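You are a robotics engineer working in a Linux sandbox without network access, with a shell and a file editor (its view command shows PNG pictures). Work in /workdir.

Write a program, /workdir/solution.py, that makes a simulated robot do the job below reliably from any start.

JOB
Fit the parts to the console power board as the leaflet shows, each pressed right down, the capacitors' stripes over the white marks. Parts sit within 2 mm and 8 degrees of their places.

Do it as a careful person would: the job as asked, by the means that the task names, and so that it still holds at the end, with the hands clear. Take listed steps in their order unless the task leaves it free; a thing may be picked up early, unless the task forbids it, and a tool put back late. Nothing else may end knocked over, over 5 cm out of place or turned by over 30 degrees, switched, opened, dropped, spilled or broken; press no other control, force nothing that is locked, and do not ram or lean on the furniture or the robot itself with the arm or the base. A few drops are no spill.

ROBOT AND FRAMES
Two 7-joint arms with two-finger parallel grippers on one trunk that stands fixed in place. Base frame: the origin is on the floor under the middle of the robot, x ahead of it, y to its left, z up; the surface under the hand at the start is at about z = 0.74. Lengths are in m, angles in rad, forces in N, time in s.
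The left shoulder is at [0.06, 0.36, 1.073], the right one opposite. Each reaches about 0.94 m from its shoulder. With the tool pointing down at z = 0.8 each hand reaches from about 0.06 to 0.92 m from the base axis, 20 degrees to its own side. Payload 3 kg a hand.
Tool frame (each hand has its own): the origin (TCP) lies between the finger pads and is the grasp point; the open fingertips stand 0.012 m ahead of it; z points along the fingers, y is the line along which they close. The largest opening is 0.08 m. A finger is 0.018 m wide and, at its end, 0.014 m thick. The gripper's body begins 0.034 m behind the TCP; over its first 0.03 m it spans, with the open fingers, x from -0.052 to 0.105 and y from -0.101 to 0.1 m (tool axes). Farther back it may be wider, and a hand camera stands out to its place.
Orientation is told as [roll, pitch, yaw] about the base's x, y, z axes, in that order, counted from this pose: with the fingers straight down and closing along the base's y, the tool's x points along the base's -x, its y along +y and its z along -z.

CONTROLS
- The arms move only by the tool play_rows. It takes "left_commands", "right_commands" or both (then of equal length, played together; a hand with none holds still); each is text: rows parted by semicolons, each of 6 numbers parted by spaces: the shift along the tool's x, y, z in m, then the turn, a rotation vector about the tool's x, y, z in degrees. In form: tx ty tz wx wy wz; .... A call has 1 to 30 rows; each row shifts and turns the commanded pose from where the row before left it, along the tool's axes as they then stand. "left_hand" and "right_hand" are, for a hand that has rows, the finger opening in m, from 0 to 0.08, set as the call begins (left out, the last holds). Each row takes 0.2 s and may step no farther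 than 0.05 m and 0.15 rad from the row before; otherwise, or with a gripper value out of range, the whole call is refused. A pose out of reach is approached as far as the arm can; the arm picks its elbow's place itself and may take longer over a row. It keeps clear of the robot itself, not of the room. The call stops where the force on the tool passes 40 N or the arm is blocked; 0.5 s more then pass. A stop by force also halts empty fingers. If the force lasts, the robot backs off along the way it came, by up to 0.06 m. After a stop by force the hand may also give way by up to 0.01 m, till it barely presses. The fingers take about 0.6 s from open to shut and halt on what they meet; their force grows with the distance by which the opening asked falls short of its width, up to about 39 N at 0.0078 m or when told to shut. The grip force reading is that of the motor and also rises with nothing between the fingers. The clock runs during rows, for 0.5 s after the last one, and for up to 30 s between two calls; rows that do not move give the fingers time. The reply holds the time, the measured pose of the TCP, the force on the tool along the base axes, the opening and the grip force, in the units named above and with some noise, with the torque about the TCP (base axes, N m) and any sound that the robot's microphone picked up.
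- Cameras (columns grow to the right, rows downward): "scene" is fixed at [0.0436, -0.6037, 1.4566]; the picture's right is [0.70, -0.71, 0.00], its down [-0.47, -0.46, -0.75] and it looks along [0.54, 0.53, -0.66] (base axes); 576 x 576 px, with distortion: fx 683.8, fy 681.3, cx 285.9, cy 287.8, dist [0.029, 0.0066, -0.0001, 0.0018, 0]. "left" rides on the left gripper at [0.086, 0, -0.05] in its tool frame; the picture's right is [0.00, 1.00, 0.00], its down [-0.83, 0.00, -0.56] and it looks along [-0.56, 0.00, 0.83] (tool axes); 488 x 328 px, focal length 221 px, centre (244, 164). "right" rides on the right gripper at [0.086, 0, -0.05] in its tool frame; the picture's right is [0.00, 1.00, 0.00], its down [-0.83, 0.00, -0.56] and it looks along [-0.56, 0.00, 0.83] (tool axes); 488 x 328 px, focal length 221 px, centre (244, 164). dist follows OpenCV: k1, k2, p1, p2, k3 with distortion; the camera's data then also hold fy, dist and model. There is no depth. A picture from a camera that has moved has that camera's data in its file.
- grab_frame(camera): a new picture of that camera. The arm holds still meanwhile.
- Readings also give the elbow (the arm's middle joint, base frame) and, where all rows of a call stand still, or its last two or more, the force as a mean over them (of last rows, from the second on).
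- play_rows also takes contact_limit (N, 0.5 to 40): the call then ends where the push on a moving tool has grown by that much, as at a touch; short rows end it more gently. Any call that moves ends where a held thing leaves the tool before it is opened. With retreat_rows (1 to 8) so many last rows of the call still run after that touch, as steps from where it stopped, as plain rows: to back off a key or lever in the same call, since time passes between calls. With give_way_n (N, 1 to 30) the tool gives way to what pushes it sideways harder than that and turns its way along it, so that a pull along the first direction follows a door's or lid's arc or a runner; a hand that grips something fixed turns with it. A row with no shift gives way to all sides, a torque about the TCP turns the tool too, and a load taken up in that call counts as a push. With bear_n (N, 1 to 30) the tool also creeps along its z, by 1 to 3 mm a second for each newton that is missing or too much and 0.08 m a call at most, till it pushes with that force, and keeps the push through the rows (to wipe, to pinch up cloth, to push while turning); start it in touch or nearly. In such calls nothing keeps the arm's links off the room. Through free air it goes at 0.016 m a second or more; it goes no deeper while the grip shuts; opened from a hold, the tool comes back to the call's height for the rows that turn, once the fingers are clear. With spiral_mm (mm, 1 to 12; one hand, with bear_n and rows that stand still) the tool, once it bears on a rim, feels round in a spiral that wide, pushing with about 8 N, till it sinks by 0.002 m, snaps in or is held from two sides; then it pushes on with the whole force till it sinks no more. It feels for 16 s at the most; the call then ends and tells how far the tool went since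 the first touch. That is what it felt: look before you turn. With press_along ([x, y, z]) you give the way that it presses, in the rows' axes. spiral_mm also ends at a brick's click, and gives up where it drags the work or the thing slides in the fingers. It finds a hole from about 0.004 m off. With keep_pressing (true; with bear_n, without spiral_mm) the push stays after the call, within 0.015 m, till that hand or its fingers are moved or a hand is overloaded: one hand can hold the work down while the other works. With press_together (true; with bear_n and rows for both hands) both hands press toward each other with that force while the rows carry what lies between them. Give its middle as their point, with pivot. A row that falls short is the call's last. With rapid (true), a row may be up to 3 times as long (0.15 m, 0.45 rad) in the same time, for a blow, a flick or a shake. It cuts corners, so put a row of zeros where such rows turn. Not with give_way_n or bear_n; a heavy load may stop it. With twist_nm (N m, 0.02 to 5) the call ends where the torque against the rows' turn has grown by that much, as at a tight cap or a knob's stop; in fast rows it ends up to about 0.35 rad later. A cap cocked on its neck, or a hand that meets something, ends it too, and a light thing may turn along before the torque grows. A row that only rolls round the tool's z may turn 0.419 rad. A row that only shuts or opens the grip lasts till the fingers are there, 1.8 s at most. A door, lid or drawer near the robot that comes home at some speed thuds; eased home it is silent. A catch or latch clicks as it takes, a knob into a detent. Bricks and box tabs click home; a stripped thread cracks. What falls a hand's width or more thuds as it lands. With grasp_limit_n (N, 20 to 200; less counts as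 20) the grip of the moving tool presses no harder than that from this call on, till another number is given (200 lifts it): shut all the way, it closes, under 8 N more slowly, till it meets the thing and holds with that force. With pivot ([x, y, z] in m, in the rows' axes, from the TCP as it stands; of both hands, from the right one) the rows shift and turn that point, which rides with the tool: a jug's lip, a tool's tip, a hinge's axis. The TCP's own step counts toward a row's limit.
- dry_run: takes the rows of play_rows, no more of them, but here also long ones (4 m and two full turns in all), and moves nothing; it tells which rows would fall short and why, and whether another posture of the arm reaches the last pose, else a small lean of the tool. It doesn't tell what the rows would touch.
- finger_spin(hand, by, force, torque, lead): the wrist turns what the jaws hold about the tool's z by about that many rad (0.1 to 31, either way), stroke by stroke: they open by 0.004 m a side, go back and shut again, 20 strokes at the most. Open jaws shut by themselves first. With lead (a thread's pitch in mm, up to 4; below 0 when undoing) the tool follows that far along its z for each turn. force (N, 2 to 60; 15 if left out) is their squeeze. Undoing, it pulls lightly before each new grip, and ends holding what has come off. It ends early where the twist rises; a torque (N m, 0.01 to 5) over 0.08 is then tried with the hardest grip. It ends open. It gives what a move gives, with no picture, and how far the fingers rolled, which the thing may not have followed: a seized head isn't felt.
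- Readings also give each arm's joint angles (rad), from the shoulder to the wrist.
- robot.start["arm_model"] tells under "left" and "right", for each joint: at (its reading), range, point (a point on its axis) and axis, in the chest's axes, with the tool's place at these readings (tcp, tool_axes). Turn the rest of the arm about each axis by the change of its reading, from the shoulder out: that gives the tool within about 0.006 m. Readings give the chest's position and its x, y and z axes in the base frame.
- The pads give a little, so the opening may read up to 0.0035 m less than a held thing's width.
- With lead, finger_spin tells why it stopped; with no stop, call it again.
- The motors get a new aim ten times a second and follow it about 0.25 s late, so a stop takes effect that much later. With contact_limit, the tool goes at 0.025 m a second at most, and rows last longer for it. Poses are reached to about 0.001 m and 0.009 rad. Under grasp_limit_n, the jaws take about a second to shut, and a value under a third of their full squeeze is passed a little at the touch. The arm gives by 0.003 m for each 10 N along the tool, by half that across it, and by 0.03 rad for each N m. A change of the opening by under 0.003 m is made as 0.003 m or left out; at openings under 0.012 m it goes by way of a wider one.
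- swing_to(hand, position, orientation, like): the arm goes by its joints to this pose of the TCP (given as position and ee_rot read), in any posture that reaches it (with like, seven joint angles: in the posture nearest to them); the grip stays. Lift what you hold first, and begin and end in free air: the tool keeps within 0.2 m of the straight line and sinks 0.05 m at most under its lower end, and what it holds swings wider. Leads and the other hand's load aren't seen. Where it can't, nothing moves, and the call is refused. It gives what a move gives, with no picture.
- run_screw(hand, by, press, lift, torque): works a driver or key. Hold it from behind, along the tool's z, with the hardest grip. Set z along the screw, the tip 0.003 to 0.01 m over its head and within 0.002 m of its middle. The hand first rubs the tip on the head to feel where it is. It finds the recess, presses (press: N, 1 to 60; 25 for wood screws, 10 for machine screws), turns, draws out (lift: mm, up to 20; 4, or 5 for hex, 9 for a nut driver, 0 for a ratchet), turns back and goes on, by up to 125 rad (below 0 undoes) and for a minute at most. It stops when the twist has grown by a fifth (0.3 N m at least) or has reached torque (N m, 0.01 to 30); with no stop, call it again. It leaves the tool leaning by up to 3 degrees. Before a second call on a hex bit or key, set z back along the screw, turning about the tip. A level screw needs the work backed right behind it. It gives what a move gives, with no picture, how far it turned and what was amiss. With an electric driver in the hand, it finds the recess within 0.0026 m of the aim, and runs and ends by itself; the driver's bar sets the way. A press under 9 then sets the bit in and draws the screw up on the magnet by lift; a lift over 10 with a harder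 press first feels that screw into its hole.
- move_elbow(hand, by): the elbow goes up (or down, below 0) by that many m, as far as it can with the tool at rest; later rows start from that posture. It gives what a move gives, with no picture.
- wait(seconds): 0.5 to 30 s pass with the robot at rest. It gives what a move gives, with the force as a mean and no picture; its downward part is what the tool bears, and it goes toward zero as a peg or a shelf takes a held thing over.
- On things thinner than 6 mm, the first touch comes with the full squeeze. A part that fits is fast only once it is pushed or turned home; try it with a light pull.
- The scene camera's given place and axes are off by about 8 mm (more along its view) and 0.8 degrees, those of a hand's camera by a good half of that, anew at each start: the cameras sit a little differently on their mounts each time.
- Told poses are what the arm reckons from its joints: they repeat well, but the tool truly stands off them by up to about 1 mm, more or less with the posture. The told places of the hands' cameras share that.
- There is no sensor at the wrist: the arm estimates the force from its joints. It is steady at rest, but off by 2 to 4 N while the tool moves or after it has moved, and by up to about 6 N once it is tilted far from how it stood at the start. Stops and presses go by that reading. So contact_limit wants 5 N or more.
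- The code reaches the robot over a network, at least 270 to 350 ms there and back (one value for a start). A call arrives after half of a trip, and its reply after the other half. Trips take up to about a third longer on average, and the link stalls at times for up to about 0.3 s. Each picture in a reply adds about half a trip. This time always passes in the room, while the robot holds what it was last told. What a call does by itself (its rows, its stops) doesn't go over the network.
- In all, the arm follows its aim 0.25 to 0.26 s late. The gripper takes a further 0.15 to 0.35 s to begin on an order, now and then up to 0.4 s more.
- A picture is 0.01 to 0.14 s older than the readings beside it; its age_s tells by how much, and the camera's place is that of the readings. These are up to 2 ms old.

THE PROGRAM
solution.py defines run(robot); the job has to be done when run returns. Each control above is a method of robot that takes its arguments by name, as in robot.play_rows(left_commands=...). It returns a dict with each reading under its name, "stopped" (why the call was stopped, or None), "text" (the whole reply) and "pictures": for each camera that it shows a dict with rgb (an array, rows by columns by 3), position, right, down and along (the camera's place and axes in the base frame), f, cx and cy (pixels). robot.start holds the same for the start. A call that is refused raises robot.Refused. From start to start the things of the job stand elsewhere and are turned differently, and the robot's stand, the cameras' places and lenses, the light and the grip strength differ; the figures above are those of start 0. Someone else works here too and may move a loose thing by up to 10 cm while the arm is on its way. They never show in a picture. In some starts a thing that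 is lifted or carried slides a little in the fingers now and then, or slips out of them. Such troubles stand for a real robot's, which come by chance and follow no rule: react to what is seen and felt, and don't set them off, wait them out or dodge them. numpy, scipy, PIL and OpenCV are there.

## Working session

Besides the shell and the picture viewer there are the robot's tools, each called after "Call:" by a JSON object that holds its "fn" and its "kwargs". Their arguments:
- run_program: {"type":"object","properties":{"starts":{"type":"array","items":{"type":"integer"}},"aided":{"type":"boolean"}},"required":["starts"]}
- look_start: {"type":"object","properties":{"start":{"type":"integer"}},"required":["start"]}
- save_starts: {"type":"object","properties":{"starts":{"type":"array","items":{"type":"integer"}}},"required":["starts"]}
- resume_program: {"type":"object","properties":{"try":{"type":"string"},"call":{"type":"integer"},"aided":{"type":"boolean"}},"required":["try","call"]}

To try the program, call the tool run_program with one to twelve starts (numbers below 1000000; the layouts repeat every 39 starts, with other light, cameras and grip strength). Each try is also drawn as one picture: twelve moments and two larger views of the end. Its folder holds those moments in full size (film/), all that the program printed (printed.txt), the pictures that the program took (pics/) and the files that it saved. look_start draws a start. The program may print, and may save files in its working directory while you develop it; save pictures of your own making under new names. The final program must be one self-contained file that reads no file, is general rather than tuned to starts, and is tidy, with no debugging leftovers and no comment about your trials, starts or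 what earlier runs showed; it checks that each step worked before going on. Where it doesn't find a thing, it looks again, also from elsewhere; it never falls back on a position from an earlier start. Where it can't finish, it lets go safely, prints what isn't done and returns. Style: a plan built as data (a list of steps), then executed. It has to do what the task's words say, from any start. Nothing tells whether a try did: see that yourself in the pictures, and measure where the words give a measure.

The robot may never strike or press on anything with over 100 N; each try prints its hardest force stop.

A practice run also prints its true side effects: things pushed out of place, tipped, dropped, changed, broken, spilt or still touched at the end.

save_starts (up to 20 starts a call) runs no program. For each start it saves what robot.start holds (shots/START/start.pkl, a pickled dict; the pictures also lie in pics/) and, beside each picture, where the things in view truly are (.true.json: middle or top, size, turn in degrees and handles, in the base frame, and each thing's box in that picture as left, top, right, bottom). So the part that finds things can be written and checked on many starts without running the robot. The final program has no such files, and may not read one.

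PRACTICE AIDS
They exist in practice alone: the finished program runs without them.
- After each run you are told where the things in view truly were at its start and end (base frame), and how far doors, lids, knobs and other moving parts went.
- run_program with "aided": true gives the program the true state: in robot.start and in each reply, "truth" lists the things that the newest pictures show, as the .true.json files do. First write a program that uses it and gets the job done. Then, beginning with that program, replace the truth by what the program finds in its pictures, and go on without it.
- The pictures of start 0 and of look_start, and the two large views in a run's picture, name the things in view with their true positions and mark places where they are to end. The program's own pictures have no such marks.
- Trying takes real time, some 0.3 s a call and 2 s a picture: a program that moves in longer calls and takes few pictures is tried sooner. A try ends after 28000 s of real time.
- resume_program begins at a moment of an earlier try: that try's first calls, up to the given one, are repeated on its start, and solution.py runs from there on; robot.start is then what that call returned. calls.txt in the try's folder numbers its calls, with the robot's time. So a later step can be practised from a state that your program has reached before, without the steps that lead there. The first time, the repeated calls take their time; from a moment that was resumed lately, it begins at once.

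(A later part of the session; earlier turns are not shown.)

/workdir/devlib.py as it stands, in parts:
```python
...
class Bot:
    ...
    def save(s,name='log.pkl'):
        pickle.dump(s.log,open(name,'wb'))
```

Call:
{"fn": "run_program", "kwargs": {"starts": [263,264,265,266,267,268,269,270,271,272,273,274]}}

```text
start 263: the program ran to its end; ended at 1336 s after 692 calls; force stops 0; side effects: none; picture: runs/051_start263/film.png
truly, at the start (base frame, m): mains connector middle [0.337, 0.109, 0.757], turned -62.0 degrees; disc varistor middle [0.365, 0.23, 0.763], turned -90.0 degrees; film capacitor middle [0.507, -0.284, 0.753], turned -139.0 degrees; copper choke middle [0.438, 0.276, 0.758], turned -122.0 degrees; bridge rectifier middle [0.365, -0.15, 0.763], turned 90.0 degrees; large capacitor middle [0.393, 0.261, 0.759], turned 11.0 degrees; large capacitor middle [0.451, -0.292, 0.759], turned -51.0 degrees; transistor heat sink middle [0.338, -0.035, 0.756], turned 44.0 degrees; transformer middle [0.47, -0.193, 0.766], turned 13.0 degrees; small capacitor middle [0.514, 0.266, 0.756], turned 90.0 degrees; small capacitor middle [0.562, -0.172, 0.756], turned 10.0 degrees; small capacitor middle [0.349, 0.069, 0.756], turned -59.0 degrees; output connector middle [0.574, -0.246, 0.755], turned -9.0 degrees; leaflet middle [0.68, 0.01, 0.873], turned -90.0 degrees; console power board middle [0.465, 0.01, 0.757], turned -90.0 degrees; green job tray middle [0.425, 0.01, 0.767], turned -90.0 degrees
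truly, at the end (base frame, m): mains connector middle [0.432, 0.104, 0.771], turned -90.0 degrees; bridge rectifier middle [0.468, 0.052, 0.772], turned -90.0 degrees; large capacitor middle [0.433, 0.023, 0.781], turned -90.0 degrees; large capacitor middle [0.432, 0.062, 0.781], turned -90.0 degrees; transistor heat sink middle [0.511, -0.004, 0.779], turned -90.0 degrees; transformer middle [0.463, -0.018, 0.777], turned -90.0 degrees; small capacitor middle [0.503, -0.06, 0.775], turned -90.0 degrees; small capacitor middle [0.435, -0.06, 0.775], turned -90.0 degrees; small capacitor middle [0.468, -0.06, 0.775], turned -90.0 degrees; output connector middle [0.469, -0.092, 0.77], turned -90.0 degrees; white parts box inner wall middle [0.372, -0.7, 0.741], turned to 0.0 degrees (shut 90.0, open 0.0); white parts box left front ear middle [0.481, -0.748, 0.741], turned to -0.0 degrees (shut 90.0, open 0.0); white parts box wall top middle [0.372, -0.725, 0.741], turned to -0.0 degrees (shut 90.0, open 0.0); white parts box front wall middle [0.372, -0.751, 0.741], turned to -0.0 degrees (shut 90.0, open 0.0)
truly, parts that move: white parts box inner wall turns from 90 (shut) to 0 (open) degrees: 0 at the start, 0 to 0 on the way, 0 at the end; white parts box left front ear turns from 90 (shut) to 0 (open) degrees: -0 at the start, -0 to -0 on the way, -0 at the end; white parts box wall top turns from 90 (shut) to 0 (open) degrees: -0 at the start, -0 to -0 on the way, -0 at the end; white parts box front wall turns from 90 (shut) to 0 (open) degrees: -0 at the start, -0 to -0 on the way, -0 at the end

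start 264: the program ran to its end; ended at 1307 s after 675 calls; force stops 0; side effects: none; picture: runs/051_start264/film.png
truly, at the start (base frame, m): mains connector middle [0.549, 0.261, 0.751], turned 134.0 degrees; disc varistor middle [0.415, 0.13, 0.763], turned -90.0 degrees; film capacitor middle [0.594, -0.297, 0.753], turned 142.0 degrees; copper choke middle [0.387, -0.196, 0.758], turned 85.0 degrees; bridge rectifier middle [0.415, -0.25, 0.763], turned 90.0 degrees; large capacitor middle [0.441, 0.135, 0.759], turned 137.0 degrees; large capacitor middle [0.514, -0.396, 0.759], turned -86.0 degrees; transistor heat sink middle [0.388, -0.052, 0.756], turned 73.0 degrees; transformer middle [0.555, -0.447, 0.755], turned 161.0 degrees; small capacitor middle [0.539, 0.107, 0.756], turned 90.0 degrees; small capacitor middle [0.555, -0.25, 0.766], turned -90.0 degrees; small capacitor middle [0.399, -0.003, 0.756], turned -34.0 degrees; output connector middle [0.517, -0.253, 0.755], turned 9.0 degrees; leaflet middle [0.73, -0.09, 0.873], turned -90.0 degrees; console power board middle [0.515, -0.09, 0.757], turned -90.0 degrees; green job tray middle [0.475, -0.09, 0.767], turned -90.0 degrees
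truly, at the end (base frame, m): mains connector middle [0.481, 0.007, 0.771], turned -90.0 degrees; disc varistor middle [0.519, 0.0, 0.773], turned 90.0 degrees; film capacitor middle [0.555, -0.002, 0.772], turned -90.0 degrees; copper choke middle [0.553, -0.045, 0.775], turned -90.0 degrees; bridge rectifier middle [0.517, -0.046, 0.772], turned -90.0 degrees; large capacitor middle [0.481, -0.073, 0.781], turned -90.0 degrees; large capacitor middle [0.481, -0.035, 0.781], turned -90.0 degrees; transistor heat sink middle [0.559, -0.101, 0.779], turned -90.0 degrees; transformer middle [0.511, -0.115, 0.777], turned -90.0 degrees; small capacitor middle [0.483, -0.157, 0.775], turned -90.0 degrees; small capacitor middle [0.517, -0.157, 0.775], turned -90.0 degrees; small capacitor middle [0.551, -0.157, 0.775], turned -90.0 degrees; output connector middle [0.517, -0.189, 0.769], turned -90.0 degrees; console power board middle [0.515, -0.089, 0.757], turned -90.0 degrees; white parts box inner wall middle [0.422, -0.8, 0.741], turned to 0.0 degrees (shut 90.0, open 0.0)
truly, parts that move: white parts box inner wall turns from 90 (shut) to 0 (open) degrees: 0 at the start, 0 to 0 on the way, 0 at the end

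start 265: the program ran to its end; ended at 1569 s after 775 calls; force stops 0; side effects: none; picture: runs/051_start265/film.png
truly, at the start (base frame, m): mains connector middle [0.583, 0.265, 0.749], turned 100.0 degrees; disc varistor middle [0.465, 0.13, 0.763], turned -90.0 degrees; film capacitor middle [0.605, -0.339, 0.753], turned 57.0 degrees; copper choke middle [0.634, 0.069, 0.758], turned -7.0 degrees; bridge rectifier middle [0.465, -0.25, 0.763], turned 90.0 degrees; large capacitor middle [0.419, 0.143, 0.759], turned 15.0 degrees; large capacitor middle [0.47, -0.373, 0.759], turned -22.0 degrees; transistor heat sink middle [0.415, -0.158, 0.756], turned 137.0 degrees; transformer middle [0.528, -0.4, 0.765], turned -107.0 degrees; small capacitor middle [0.556, 0.151, 0.756], turned 27.0 degrees; small capacitor middle [0.602, -0.279, 0.756], turned -28.0 degrees; small capacitor middle [0.38, -0.001, 0.756], turned -14.0 degrees; output connector middle [0.447, 0.005, 0.755], turned -56.0 degrees; leaflet middle [0.78, -0.09, 0.873], turned -90.0 degrees; console power board middle [0.565, -0.09, 0.757], turned -90.0 degrees; green job tray middle [0.525, -0.09, 0.767], turned -90.0 degrees
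truly, at the end (base frame, m): mains connector middle [0.53, 0.006, 0.771], turned -90.0 degrees; disc varistor middle [0.568, 0.0, 0.773], turned -90.0 degrees; film capacitor middle [0.604, -0.002, 0.772], turned -90.0 degrees; copper choke middle [0.602, -0.046, 0.775], turned -90.0 degrees; bridge rectifier middle [0.566, -0.046, 0.772], turned -90.0 degrees; large capacitor middle [0.531, -0.074, 0.781], turned -90.0 degrees; large capacitor middle [0.53, -0.036, 0.781], turned -90.0 degrees; transistor heat sink middle [0.609, -0.102, 0.779], turned -90.0 degrees; transformer middle [0.561, -0.116, 0.777], turned -90.0 degrees; small capacitor middle [0.533, -0.158, 0.775], turned -90.0 degrees; small capacitor middle [0.601, -0.158, 0.775], turned -90.0 degrees; small capacitor middle [0.567, -0.158, 0.776], turned -90.0 degrees; output connector middle [0.567, -0.19, 0.769], turned -90.0 degrees; white parts box inner wall middle [0.472, -0.799, 0.741], turned to 0.0 degrees (shut 90.0, open 0.0); console power board middle [0.564, -0.09, 0.757], turned -90.0 degrees
truly, parts that move: white parts box inner wall turns from 90 (shut) to 0 (open) degrees: 0 at the start, 0 to 0 on the way, 0 at the end

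start 266: the program ran to its end; ended at 1757 s after 843 calls; force stops 0; side effects: none; picture: runs/051_start266/film.png
truly, at the start (base frame, m): mains connector middle [0.399, 0.029, 0.757], turned -23.0 degrees; disc varistor middle [0.465, 0.23, 0.763], turned -90.0 degrees; film capacitor middle [0.61, -0.292, 0.753], turned -155.0 degrees; copper choke middle [0.417, 0.108, 0.758], turned 166.0 degrees; bridge rectifier middle [0.465, -0.15, 0.763], turned 90.0 degrees; large capacitor middle [0.55, 0.202, 0.759], turned -87.0 degrees; large capacitor middle [0.487, -0.176, 0.759], turned 178.0 degrees; transistor heat sink middle [0.46, 0.331, 0.756], turned -70.0 degrees; transformer middle [0.41, -0.106, 0.765], turned 67.0 degrees; small capacitor middle [0.605, 0.23, 0.766], turned 90.0 degrees; small capacitor middle [0.582, -0.154, 0.757], turned 180.0 degrees; small capacitor middle [0.457, 0.114, 0.756], turned -107.0 degrees; output connector middle [0.507, -0.249, 0.755], turned 50.0 degrees; leaflet middle [0.78, 0.01, 0.873], turned -90.0 degrees; console power board middle [0.565, 0.01, 0.757], turned -90.0 degrees; green job tray middle [0.525, 0.01, 0.767], turned -90.0 degrees
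truly, at the end (base frame, m): mains connector middle [0.531, 0.104, 0.771], turned -90.0 degrees; disc varistor middle [0.569, 0.097, 0.772], turned -90.0 degrees; film capacitor middle [0.605, 0.095, 0.772], turned -90.0 degrees; copper choke middle [0.603, 0.052, 0.775], turned -90.0 degrees; bridge rectifier middle [0.567, 0.051, 0.772], turned -90.0 degrees; large capacitor middle [0.531, 0.062, 0.781], turned -90.0 degrees; large capacitor middle [0.531, 0.024, 0.781], turned -90.0 degrees; transistor heat sink middle [0.612, -0.01, 0.774], turned 91.0 degrees; transformer middle [0.561, -0.018, 0.776], turned -90.0 degrees; small capacitor middle [0.567, -0.06, 0.775], turned -90.0 degrees; small capacitor middle [0.534, -0.06, 0.776], turned -90.0 degrees; small capacitor middle [0.6, -0.06, 0.775], turned -90.0 degrees; output connector middle [0.567, -0.092, 0.77], turned -90.0 degrees; white parts box inner wall middle [0.472, -0.699, 0.741], turned to 0.0 degrees (shut 90.0, open 0.0); white parts box wall top middle [0.472, -0.725, 0.741], turned to -0.0 degrees (shut 90.0, open 0.0); white parts box front wall middle [0.472, -0.751, 0.741], turned to -0.0 degrees (shut 90.0, open 0.0)
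truly, parts that move: white parts box inner wall turns from 90 (shut) to 0 (open) degrees: 0 at the start, 0 to 0 on the way, 0 at the end; white parts box wall top turns from 90 (shut) to 0 (open) degrees: -0 at the start, -0 to -0 on the way, -0 at the end; white parts box front wall turns from 90 (shut) to 0 (open) degrees: -0 at the start, -0 to -0 on the way, -0 at the end
The part on Q1 holds fast, but was not heard to snap home.

start 267: the program ran to its end; ended at 1264 s after 668 calls; force stops 0; side effects: none; picture: runs/051_start267/film.png
truly, at the start (base frame, m): mains connector middle [0.352, 0.118, 0.757], turned 132.0 degrees; disc varistor middle [0.415, 0.23, 0.763], turned -90.0 degrees; film capacitor middle [0.535, -0.278, 0.753], turned 3.0 degrees; copper choke middle [0.385, -0.065, 0.758], turned 131.0 degrees; bridge rectifier middle [0.415, -0.15, 0.763], turned 90.0 degrees; large capacitor middle [0.499, 0.195, 0.759], turned -105.0 degrees; large capacitor middle [0.465, -0.186, 0.76], turned -97.0 degrees; transistor heat sink middle [0.328, 0.232, 0.756], turned -145.0 degrees; transformer middle [0.628, -0.272, 0.762], turned 36.0 degrees; small capacitor middle [0.579, 0.245, 0.756], turned 1.0 degrees; small capacitor middle [0.555, -0.15, 0.766], turned -90.0 degrees; small capacitor middle [0.38, 0.184, 0.756], turned 14.0 degrees; output connector middle [0.454, -0.305, 0.755], turned -72.0 degrees; leaflet middle [0.732, -0.006, 0.873], turned -89.0 degrees; console power board middle [0.515, 0.01, 0.757], turned -90.0 degrees; green job tray middle [0.475, 0.01, 0.767], turned -90.0 degrees
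truly, at the end (base frame, m): mains connector middle [0.48, 0.106, 0.771], turned -90.0 degrees; disc varistor middle [0.518, 0.1, 0.772], turned -90.0 degrees; film capacitor middle [0.554, 0.098, 0.772], turned -90.0 degrees; copper choke middle [0.552, 0.054, 0.775], turned -90.0 degrees; bridge rectifier middle [0.516, 0.054, 0.772], turned -90.0 degrees; large capacitor middle [0.479, 0.026, 0.781], turned -90.0 degrees; large capacitor middle [0.48, 0.064, 0.781], turned -90.0 degrees; transistor heat sink middle [0.559, -0.002, 0.779], turned -90.0 degrees; transformer middle [0.51, -0.016, 0.777], turned -90.0 degrees; small capacitor middle [0.483, -0.058, 0.775], turned -90.0 degrees; small capacitor middle [0.517, -0.058, 0.775], turned -90.0 degrees; small capacitor middle [0.55, -0.058, 0.775], turned -90.0 degrees; output connector middle [0.517, -0.09, 0.769], turned -90.0 degrees; white parts box inner wall middle [0.422, -0.7, 0.741], turned to 0.0 degrees (shut 90.0, open 0.0); white parts box wall top middle [0.422, -0.725, 0.741], turned to -0.0 degrees (shut 90.0, open 0.0); white parts box left front ear middle [0.531, -0.748, 0.741], turned to -0.0 degrees (shut 90.0, open 0.0)
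truly, parts that move: white parts box inner wall turns from 90 (shut) to 0 (open) degrees: 0 at the start, 0 to 0 on the way, 0 at the end; white parts box wall top turns from 90 (shut) to 0 (open) degrees: -0 at the start, -0 to -0 on the way, -0 at the end; white parts box front wall turns from 90 (shut) to 0 (open) degrees: -0 at the start, -0 to -0 on the way, -0 at the end; white parts box left front ear turns from 90 (shut) to 0 (open) degrees: -0 at the start, -0 to -0 on the way, -0 at the end

start 268: the program ran to its end; ended at 1609 s after 794 calls; force stops 0; side effects: none; picture: runs/051_start268/film.png
truly, at the start (base frame, m): mains connector middle [0.425, 0.112, 0.757], turned 27.0 degrees; disc varistor middle [0.465, 0.23, 0.763], turned -90.0 degrees; film capacitor middle [0.619, -0.242, 0.753], turned 24.0 degrees; copper choke middle [0.649, 0.204, 0.758], turned 20.0 degrees; bridge rectifier middle [0.465, -0.15, 0.763], turned 90.0 degrees; large capacitor middle [0.5, 0.2, 0.759], turned -112.0 degrees; large capacitor middle [0.543, -0.291, 0.759], turned -108.0 degrees; transistor heat sink middle [0.603, 0.333, 0.756], turned -138.0 degrees; transformer middle [0.457, -0.082, 0.765], turned -139.0 degrees; small capacitor middle [0.584, 0.231, 0.756], turned 180.0 degrees; small capacitor middle [0.637, -0.134, 0.756], turned 61.0 degrees; small capacitor middle [0.438, 0.185, 0.756], turned 147.0 degrees; output connector middle [0.412, -0.254, 0.755], turned 168.0 degrees; console power board middle [0.565, 0.01, 0.757], turned -90.0 degrees; green job tray middle [0.525, 0.01, 0.767], turned -90.0 degrees; leaflet middle [0.78, 0.01, 0.873], turned -90.0 degrees
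truly, at the end (base frame, m): mains connector middle [0.531, 0.107, 0.77], turned -90.0 degrees; disc varistor middle [0.569, 0.101, 0.772], turned -90.0 degrees; film capacitor middle [0.605, 0.099, 0.772], turned -90.0 degrees; copper choke middle [0.603, 0.055, 0.775], turned -90.0 degrees; bridge rectifier middle [0.567, 0.055, 0.772], turned -90.0 degrees; large capacitor middle [0.531, 0.027, 0.781], turned -90.0 degrees; large capacitor middle [0.531, 0.065, 0.781], turned -90.0 degrees; transistor heat sink middle [0.609, -0.001, 0.779], turned -90.0 degrees; transformer middle [0.561, -0.015, 0.777], turned -90.0 degrees; small capacitor middle [0.533, -0.057, 0.775], turned -90.0 degrees; small capacitor middle [0.567, -0.057, 0.775], turned -90.0 degrees; small capacitor middle [0.601, -0.057, 0.775], turned -90.0 degrees; output connector middle [0.567, -0.089, 0.77], turned -90.0 degrees; white parts box inner wall middle [0.472, -0.699, 0.741], turned to 0.0 degrees (shut 90.0, open 0.0); white parts box wall top middle [0.472, -0.725, 0.741], turned to -0.0 degrees (shut 90.0, open 0.0); white parts box front wall middle [0.472, -0.751, 0.741], turned to -0.0 degrees (shut 90.0, open 0.0)
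truly, parts that move: white parts box inner wall turns from 90 (shut) to 0 (open) degrees: 0 at the start, 0 to 0 on the way, 0 at the end; white parts box wall top turns from 90 (shut) to 0 (open) degrees: -0 at the start, -0 to -0 on the way, -0 at the end; white parts box front wall turns from 90 (shut) to 0 (open) degrees: -0 at the start, -0 to -0 on the way, -0 at the end

start 269: the program ran to its end; ended at 1434 s after 695 calls; force stops 0; side effects: none; picture: runs/051_start269/film.png
truly, at the start (base frame, m): mains connector middle [0.533, 0.212, 0.757], turned -59.0 degrees; disc varistor middle [0.365, 0.13, 0.763], turned -90.0 degrees; film capacitor middle [0.505, -0.288, 0.756], turned 153.0 degrees; copper choke middle [0.375, 0.17, 0.758], turned -99.0 degrees; bridge rectifier middle [0.365, -0.25, 0.763], turned 90.0 degrees; large capacitor middle [0.415, 0.239, 0.759], turned -135.0 degrees; large capacitor middle [0.469, -0.316, 0.759], turned -16.0 degrees; transistor heat sink middle [0.362, -0.04, 0.756], turned -11.0 degrees; transformer middle [0.533, -0.38, 0.765], turned 68.0 degrees; small capacitor middle [0.528, 0.153, 0.756], turned -81.0 degrees; small capacitor middle [0.505, -0.25, 0.766], turned -90.0 degrees; small capacitor middle [0.354, 0.091, 0.756], turned -90.0 degrees; output connector middle [0.347, -0.19, 0.755], turned 94.0 degrees; leaflet middle [0.68, -0.09, 0.873], turned -90.0 degrees; console power board middle [0.465, -0.09, 0.757], turned -90.0 degrees; green job tray middle [0.425, -0.09, 0.767], turned -90.0 degrees
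truly, at the end (base frame, m): mains connector middle [0.429, 0.006, 0.771], turned -90.0 degrees; disc varistor middle [0.467, 0.001, 0.772], turned -90.0 degrees; film capacitor middle [0.503, -0.002, 0.772], turned -90.0 degrees; copper choke middle [0.501, -0.046, 0.775], turned -90.0 degrees; bridge rectifier middle [0.465, -0.045, 0.772], turned -90.0 degrees; large capacitor middle [0.429, -0.036, 0.781], turned -90.0 degrees; large capacitor middle [0.429, -0.074, 0.781], turned -90.0 degrees; transistor heat sink middle [0.508, -0.102, 0.779], turned -90.0 degrees; transformer middle [0.46, -0.116, 0.777], turned -90.0 degrees; small capacitor middle [0.5, -0.158, 0.775], turned -90.0 degrees; small capacitor middle [0.466, -0.158, 0.775], turned -90.0 degrees; small capacitor middle [0.432, -0.158, 0.775], turned -90.0 degrees; output connector middle [0.466, -0.19, 0.77], turned -90.0 degrees; leaflet middle [0.68, -0.09, 0.873], turned -90.0 degrees; console power board middle [0.464, -0.09, 0.757], turned -90.0 degrees

start 270: the program ran to its end; ended at 1327 s after 669 calls; force stops 0; side effects: none; picture: runs/051_start270/film.png
truly, at the start (base frame, m): mains connector middle [0.381, 0.232, 0.757], turned 167.0 degrees; disc varistor middle [0.465, 0.18, 0.763], turned -90.0 degrees; film capacitor middle [0.624, -0.351, 0.753], turned 96.0 degrees; copper choke middle [0.448, 0.048, 0.758], turned 124.0 degrees; bridge rectifier middle [0.465, -0.2, 0.763], turned 90.0 degrees; large capacitor middle [0.535, 0.18, 0.771], turned -90.0 degrees; large capacitor middle [0.52, -0.331, 0.759], turned -68.0 degrees; transistor heat sink middle [0.548, 0.263, 0.756], turned 179.0 degrees; transformer middle [0.43, -0.326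, 0.765], turned 121.0 degrees; small capacitor middle [0.583, 0.188, 0.757], turned -180.0 degrees; small capacitor middle [0.605, -0.2, 0.766], turned -90.0 degrees; small capacitor middle [0.453, -0.017, 0.756], turned -35.0 degrees; output connector middle [0.404, -0.115, 0.755], turned -171.0 degrees; console power board middle [0.565, -0.04, 0.757], turned -90.0 degrees; green job tray middle [0.525, -0.04, 0.767], turned -90.0 degrees; leaflet middle [0.78, -0.04, 0.873], turned -90.0 degrees
truly, at the end (base frame, m): mains connector middle [0.531, 0.056, 0.771], turned -90.0 degrees; disc varistor middle [0.569, 0.05, 0.772], turned -90.0 degrees; film capacitor middle [0.605, 0.048, 0.772], turned -90.0 degrees; copper choke middle [0.603, 0.004, 0.775], turned -90.0 degrees; bridge rectifier middle [0.567, 0.004, 0.772], turned -90.0 degrees; large capacitor middle [0.531, 0.014, 0.781], turned -90.0 degrees; large capacitor middle [0.531, -0.024, 0.781], turned -90.0 degrees; transistor heat sink middle [0.61, -0.052, 0.779], turned -90.0 degrees; transformer middle [0.561, -0.066, 0.777], turned -90.0 degrees; small capacitor middle [0.533, -0.108, 0.775], turned -90.0 degrees; small capacitor middle [0.567, -0.108, 0.775], turned -90.0 degrees; small capacitor middle [0.601, -0.108, 0.775], turned -90.0 degrees; output connector middle [0.567, -0.14, 0.769], turned -90.0 degrees; white parts box inner wall middle [0.472, -0.749, 0.741], turned to 0.0 degrees (shut 90.0, open 0.0); white parts box wall top middle [0.472, -0.775, 0.741], turned to -0.0 degrees (shut 90.0, open 0.0); white parts box front wall middle [0.472, -0.801, 0.741], turned to -0.0 degrees (shut 90.0, open 0.0)
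truly, parts that move: white parts box inner wall turns from 90 (shut) to 0 (open) degrees: 0 at the start, 0 to 0 on the way, 0 at the end; white parts box wall top turns from 90 (shut) to 0 (open) degrees: -0 at the start, -0 to -0 on the way, -0 at the end; white parts box front wall turns from 90 (shut) to 0 (open) degrees: -0 at the start, -0 to -0 on the way, -0 at the end

start 271: the program ran to its end; ended at 1436 s after 698 calls; force stops 0; side effects: none; picture: runs/051_start271/film.png
truly, at the start (base frame, m): mains connector middle [0.453, 0.185, 0.757], turned 104.0 degrees; disc varistor middle [0.415, 0.18, 0.763], turned -90.0 degrees; film capacitor middle [0.555, -0.26, 0.763], turned 0.0 degrees; copper choke middle [0.393, 0.01, 0.758], turned 89.0 degrees; bridge rectifier middle [0.415, -0.2, 0.763], turned 90.0 degrees; large capacitor middle [0.438, 0.238, 0.759], turned 27.0 degrees; large capacitor middle [0.477, -0.22, 0.772], turned -1.0 degrees; transistor heat sink middle [0.349, 0.207, 0.756], turned -55.0 degrees; transformer middle [0.412, 0.065, 0.765], turned 167.0 degrees; small capacitor middle [0.59, 0.304, 0.748], turned 88.0 degrees; small capacitor middle [0.602, -0.186, 0.756], turned -4.0 degrees; small capacitor middle [0.358, 0.161, 0.756], turned -4.0 degrees; output connector middle [0.31, -0.211, 0.748], turned 165.0 degrees; console power board middle [0.515, -0.04, 0.757], turned -90.0 degrees; leaflet middle [0.73, -0.04, 0.873], turned -90.0 degrees; green job tray middle [0.475, -0.04, 0.767], turned -90.0 degrees
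truly, at the end (base frame, m): mains connector middle [0.481, 0.054, 0.771], turned -90.0 degrees; disc varistor middle [0.519, 0.048, 0.772], turned -90.0 degrees; film capacitor middle [0.555, 0.046, 0.772], turned 90.0 degrees; copper choke middle [0.553, 0.002, 0.775], turned -90.0 degrees; bridge rectifier middle [0.517, 0.002, 0.772], turned -90.0 degrees; large capacitor middle [0.481, -0.026, 0.781], turned -90.0 degrees; large capacitor middle [0.482, 0.012, 0.781], turned -90.0 degrees; transistor heat sink middle [0.559, -0.054, 0.779], turned -90.0 degrees; transformer middle [0.511, -0.068, 0.776], turned -90.0 degrees; small capacitor middle [0.551, -0.11, 0.775], turned -90.0 degrees; small capacitor middle [0.483, -0.11, 0.775], turned -90.0 degrees; small capacitor middle [0.517, -0.11, 0.775], turned -90.0 degrees; output connector middle [0.518, -0.142, 0.769], turned -90.0 degrees; white parts box inner wall middle [0.422, -0.75, 0.741], turned to 0.0 degrees (shut 90.0, open 0.0); white parts box wall top middle [0.422, -0.775, 0.741], turned to -0.0 degrees (shut 90.0, open 0.0); white parts box left front ear middle [0.531, -0.799, 0.741], turned to -0.0 degrees (shut 90.0, open 0.0)
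truly, parts that move: white parts box inner wall turns from 90 (shut) to 0 (open) degrees: 0 at the start, 0 to 0 on the way, 0 at the end; white parts box wall top turns from 90 (shut) to 0 (open) degrees: -0 at the start, -0 to -0 on the way, -0 at the end; white parts box left front ear turns from 90 (shut) to 0 (open) degrees: -0 at the start, -0 to -0 on the way, -0 at the end

start 272: the program ran to its end; ended at 1178 s after 620 calls; force stops 0; side effects: none; picture: runs/051_start272/film.png
truly, at the start (base frame, m): mains connector middle [0.368, 0.248, 0.757], turned 91.0 degrees; disc varistor middle [0.415, 0.18, 0.763], turned -90.0 degrees; film capacitor middle [0.535, -0.235, 0.753], turned -146.0 degrees; copper choke middle [0.407, -0.1, 0.758], turned -12.0 degrees; bridge rectifier middle [0.415, -0.2, 0.763], turned 90.0 degrees; large capacitor middle [0.434, 0.237, 0.759], turned -1.0 degrees; large capacitor middle [0.485, -0.26, 0.771], turned 0.0 degrees; transistor heat sink middle [0.37, 0.071, 0.756], turned -125.0 degrees; transformer middle [0.354, -0.219, 0.765], turned -119.0 degrees; small capacitor middle [0.572, 0.316, 0.748], turned 113.0 degrees; small capacitor middle [0.555, -0.2, 0.766], turned -90.0 degrees; small capacitor middle [0.415, 0.12, 0.766], turned -180.0 degrees; output connector middle [0.433, -0.316, 0.755], turned -7.0 degrees; console power board middle [0.515, -0.04, 0.757], turned -90.0 degrees; green job tray middle [0.475, -0.04, 0.767], turned -90.0 degrees; leaflet middle [0.73, -0.04, 0.873], turned -90.0 degrees
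truly, at the end (base frame, m): mains connector middle [0.481, 0.056, 0.771], turned -90.0 degrees; disc varistor middle [0.519, 0.05, 0.772], turned -90.0 degrees; film capacitor middle [0.555, 0.048, 0.772], turned -90.0 degrees; copper choke middle [0.553, 0.004, 0.775], turned -90.0 degrees; bridge rectifier middle [0.517, 0.004, 0.772], turned -90.0 degrees; large capacitor middle [0.481, -0.024, 0.781], turned -90.0 degrees; large capacitor middle [0.481, 0.014, 0.78], turned -90.0 degrees; transistor heat sink middle [0.56, -0.052, 0.779], turned -90.0 degrees; transformer middle [0.511, -0.066, 0.777], turned -90.0 degrees; small capacitor middle [0.483, -0.108, 0.775], turned -90.0 degrees; small capacitor middle [0.517, -0.108, 0.775], turned -90.0 degrees; small capacitor middle [0.551, -0.108, 0.775], turned -90.0 degrees; output connector middle [0.517, -0.14, 0.769], turned -90.0 degrees; white parts box inner wall middle [0.422, -0.75, 0.741], turned to 0.0 degrees (shut 90.0, open 0.0); white parts box wall top middle [0.422, -0.775, 0.741], turned to -0.0 degrees (shut 90.0, open 0.0); white parts box left front ear middle [0.531, -0.798, 0.741], turned to -0.0 degrees (shut 90.0, open 0.0)
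truly, parts that move: white parts box inner wall turns from 90 (shut) to 0 (open) degrees: 0 at the start, 0 to 0 on the way, 0 at the end; white parts box wall top turns from 90 (shut) to 0 (open) degrees: -0 at the start, -0 to -0 on the way, -0 at the end; white parts box left front ear turns from 90 (shut) to 0 (open) degrees: -0 at the start, -0 to -0 on the way, -0 at the end

start 273: the program ran to its end; ended at 1535 s after 789 calls; force stops 0; side effects: none; picture: runs/051_start273/film.png
truly, at the start (base frame, m): mains connector middle [0.356, 0.137, 0.751], turned 155.0 degrees; disc varistor middle [0.465, 0.13, 0.763], turned -90.0 degrees; film capacitor middle [0.605, -0.31, 0.763], turned 0.0 degrees; copper choke middle [0.456, -0.165, 0.758], turned 140.0 degrees; bridge rectifier middle [0.465, -0.25, 0.763], turned 90.0 degrees; large capacitor middle [0.486, 0.326, 0.751], turned -43.0 degrees; large capacitor middle [0.509, -0.299, 0.759], turned 2.0 degrees; transistor heat sink middle [0.39, -0.058, 0.756], turned -94.0 degrees; transformer middle [0.508, -0.404, 0.765], turned -136.0 degrees; small capacitor middle [0.725, 0.157, 0.748], turned 175.0 degrees; small capacitor middle [0.654, -0.251, 0.756], turned -84.0 degrees; small capacitor middle [0.49, 0.05, 0.756], turned 175.0 degrees; output connector middle [0.414, -0.286, 0.755], turned -73.0 degrees; console power board middle [0.565, -0.09, 0.757], turned -90.0 degrees; green job tray middle [0.525, -0.09, 0.767], turned -90.0 degrees; leaflet middle [0.78, -0.09, 0.873], turned -90.0 degrees
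truly, at the end (base frame, m): mains connector middle [0.531, 0.005, 0.77], turned -90.0 degrees; disc varistor middle [0.569, -0.001, 0.772], turned -90.0 degrees; film capacitor middle [0.605, -0.003, 0.772], turned 90.0 degrees; copper choke middle [0.603, -0.046, 0.775], turned -90.0 degrees; bridge rectifier middle [0.567, -0.047, 0.772], turned -90.0 degrees; large capacitor middle [0.531, -0.037, 0.781], turned -90.0 degrees; large capacitor middle [0.531, -0.074, 0.781], turned -90.0 degrees; transistor heat sink middle [0.609, -0.102, 0.779], turned -90.0 degrees; transformer middle [0.561, -0.117, 0.777], turned -90.0 degrees; small capacitor middle [0.534, -0.159, 0.775], turned -90.0 degrees; small capacitor middle [0.568, -0.159, 0.775], turned -90.0 degrees; small capacitor middle [0.601, -0.158, 0.775], turned -90.0 degrees; output connector middle [0.567, -0.191, 0.769], turned -90.0 degrees; white parts box inner wall middle [0.472, -0.799, 0.741], turned to 0.0 degrees (shut 90.0, open 0.0); console power board middle [0.565, -0.091, 0.757], turned -90.0 degrees
truly, parts that move: white parts box inner wall turns from 90 (shut) to 0 (open) degrees: 0 at the start, 0 to 0 on the way, 0 at the end

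start 274: the program ran to its end; ended at 1549 s after 778 calls; force stops 0; side effects: none; picture: runs/051_start274/film.png
truly, at the start (base frame, m): mains connector middle [0.356, 0.172, 0.751], turned 176.0 degrees; disc varistor middle [0.465, 0.23, 0.763], turned -90.0 degrees; film capacitor middle [0.656, -0.219, 0.753], turned 146.0 degrees; copper choke middle [0.432, 0.057, 0.758], turned 20.0 degrees; bridge rectifier middle [0.465, -0.15, 0.763], turned 90.0 degrees; large capacitor middle [0.494, 0.165, 0.759], turned -5.0 degrees; large capacitor middle [0.567, -0.292, 0.759], turned -56.0 degrees; transistor heat sink middle [0.393, 0.224, 0.756], turned 156.0 degrees; transformer middle [0.396, -0.173, 0.765], turned -141.0 degrees; small capacitor middle [0.604, 0.202, 0.756], turned -87.0 degrees; small capacitor middle [0.605, -0.18, 0.756], turned 15.0 degrees; small capacitor middle [0.461, 0.123, 0.756], turned 53.0 degrees; output connector middle [0.457, -0.298, 0.755], turned -161.0 degrees; console power board middle [0.565, 0.01, 0.757], turned -90.0 degrees; green job tray middle [0.525, 0.01, 0.767], turned -90.0 degrees; leaflet middle [0.78, 0.01, 0.873], turned -90.0 degrees
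truly, at the end (base frame, m): mains connector middle [0.53, 0.107, 0.77], turned -90.0 degrees; disc varistor middle [0.568, 0.101, 0.772], turned -90.0 degrees; film capacitor middle [0.604, 0.099, 0.772], turned -90.0 degrees; copper choke middle [0.602, 0.055, 0.775], turned -90.0 degrees; bridge rectifier middle [0.566, 0.055, 0.772], turned -90.0 degrees; large capacitor middle [0.53, 0.027, 0.781], turned -90.0 degrees; large capacitor middle [0.53, 0.065, 0.781], turned -90.0 degrees; transistor heat sink middle [0.608, -0.001, 0.779], turned -90.0 degrees; transformer middle [0.56, -0.015, 0.777], turned -90.0 degrees; small capacitor middle [0.532, -0.057, 0.775], turned -90.0 degrees; small capacitor middle [0.6, -0.057, 0.775], turned -90.0 degrees; small capacitor middle [0.566, -0.057, 0.775], turned -90.0 degrees; output connector middle [0.566, -0.089, 0.77], turned -90.0 degrees; white parts box inner wall middle [0.472, -0.699, 0.741], turned to 0.0 degrees (shut 90.0, open 0.0); white parts box wall top middle [0.472, -0.725, 0.741], turned to -0.0 degrees (shut 90.0, open 0.0); white parts box front wall middle [0.472, -0.751, 0.741], turned to -0.0 degrees (shut 90.0, open 0.0)
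truly, parts that move: white parts box inner wall turns from 90 (shut) to 0 (open) degrees: 0 at the start, 0 to 0 on the way, 0 at the end; white parts box left front ear turns from 90 (shut) to 0 (open) degrees: -0 at the start, -0 to -0 on the way, -0 at the end; white parts box wall top turns from 90 (shut) to 0 (open) degrees: -0 at the start, -0 to -0 on the way, -0 at the end; white parts box front wall turns from 90 (shut) to 0 (open) degrees: -0 at the start, -0 to -0 on the way, -0 at the end
```

```bash
cd /workdir; python3 - <<'E'
from PIL import Image, ImageDraw
import glob
def pics(run): return [f for f in sorted(glob.glob(f'runs/{run}/pics/*.png'), key=lambda f:int(f.split('/')[-1].split('_')[0])) if 'scene' not in f]
fs=pics('051_start266'); print([f.split('/')[-1][:-4] for f in fs[-48:]])
sel=fs[-44:-14]
W=Image.new('RGB',(6*300,5*202))
for i,f in enumerate(sel):
    im=Image.open(f).convert('RGB').resize((300,202),Image.LANCZOS); ImageDraw.Draw(im).text((4,4),f.split('/')[-1][:-4],fill=(255,0,255)); W.paste(im,((i%6)*300,(i//6)*202))
W.save('v/a.png')
fs=pics('051_start263')[-1:]+pics('051_start266')[-1:]
W=Image.new('RGB',(1464,492))
for i,f in enumerate(fs): W.paste(Image.open(f).convert('RGB').resize((732,492),Image.LANCZOS),(i*732,0))
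W.save('v/b.png')
E
grep -l "not heard" runs/*/printed.txt
```

```text
['624_left', '628_left', '631_left', '641_right', '644_right', '665_left', '668_left', '672_left', '675_left', '678_left', '681_left', '693_right', '696_right', '713_right', '718_left', '721_left', '722_right', '726_left', '727_right', '730_left', '731_right', '739_left', '742_left', '743_right', '757_left', '767_right', '770_right', '771_left', '777_left', '786_left', '788_left', '793_left', '795_left', '801_left', '804_left', '808_left', '811_left', '824_right', '827_right', '844_right', '854_right', '857_right', '860_right', '863_right', '878_left', '881_left', '894_left', '904_left']
runs/050_start302/printed.txt
runs/051_start266/printed.txt
```

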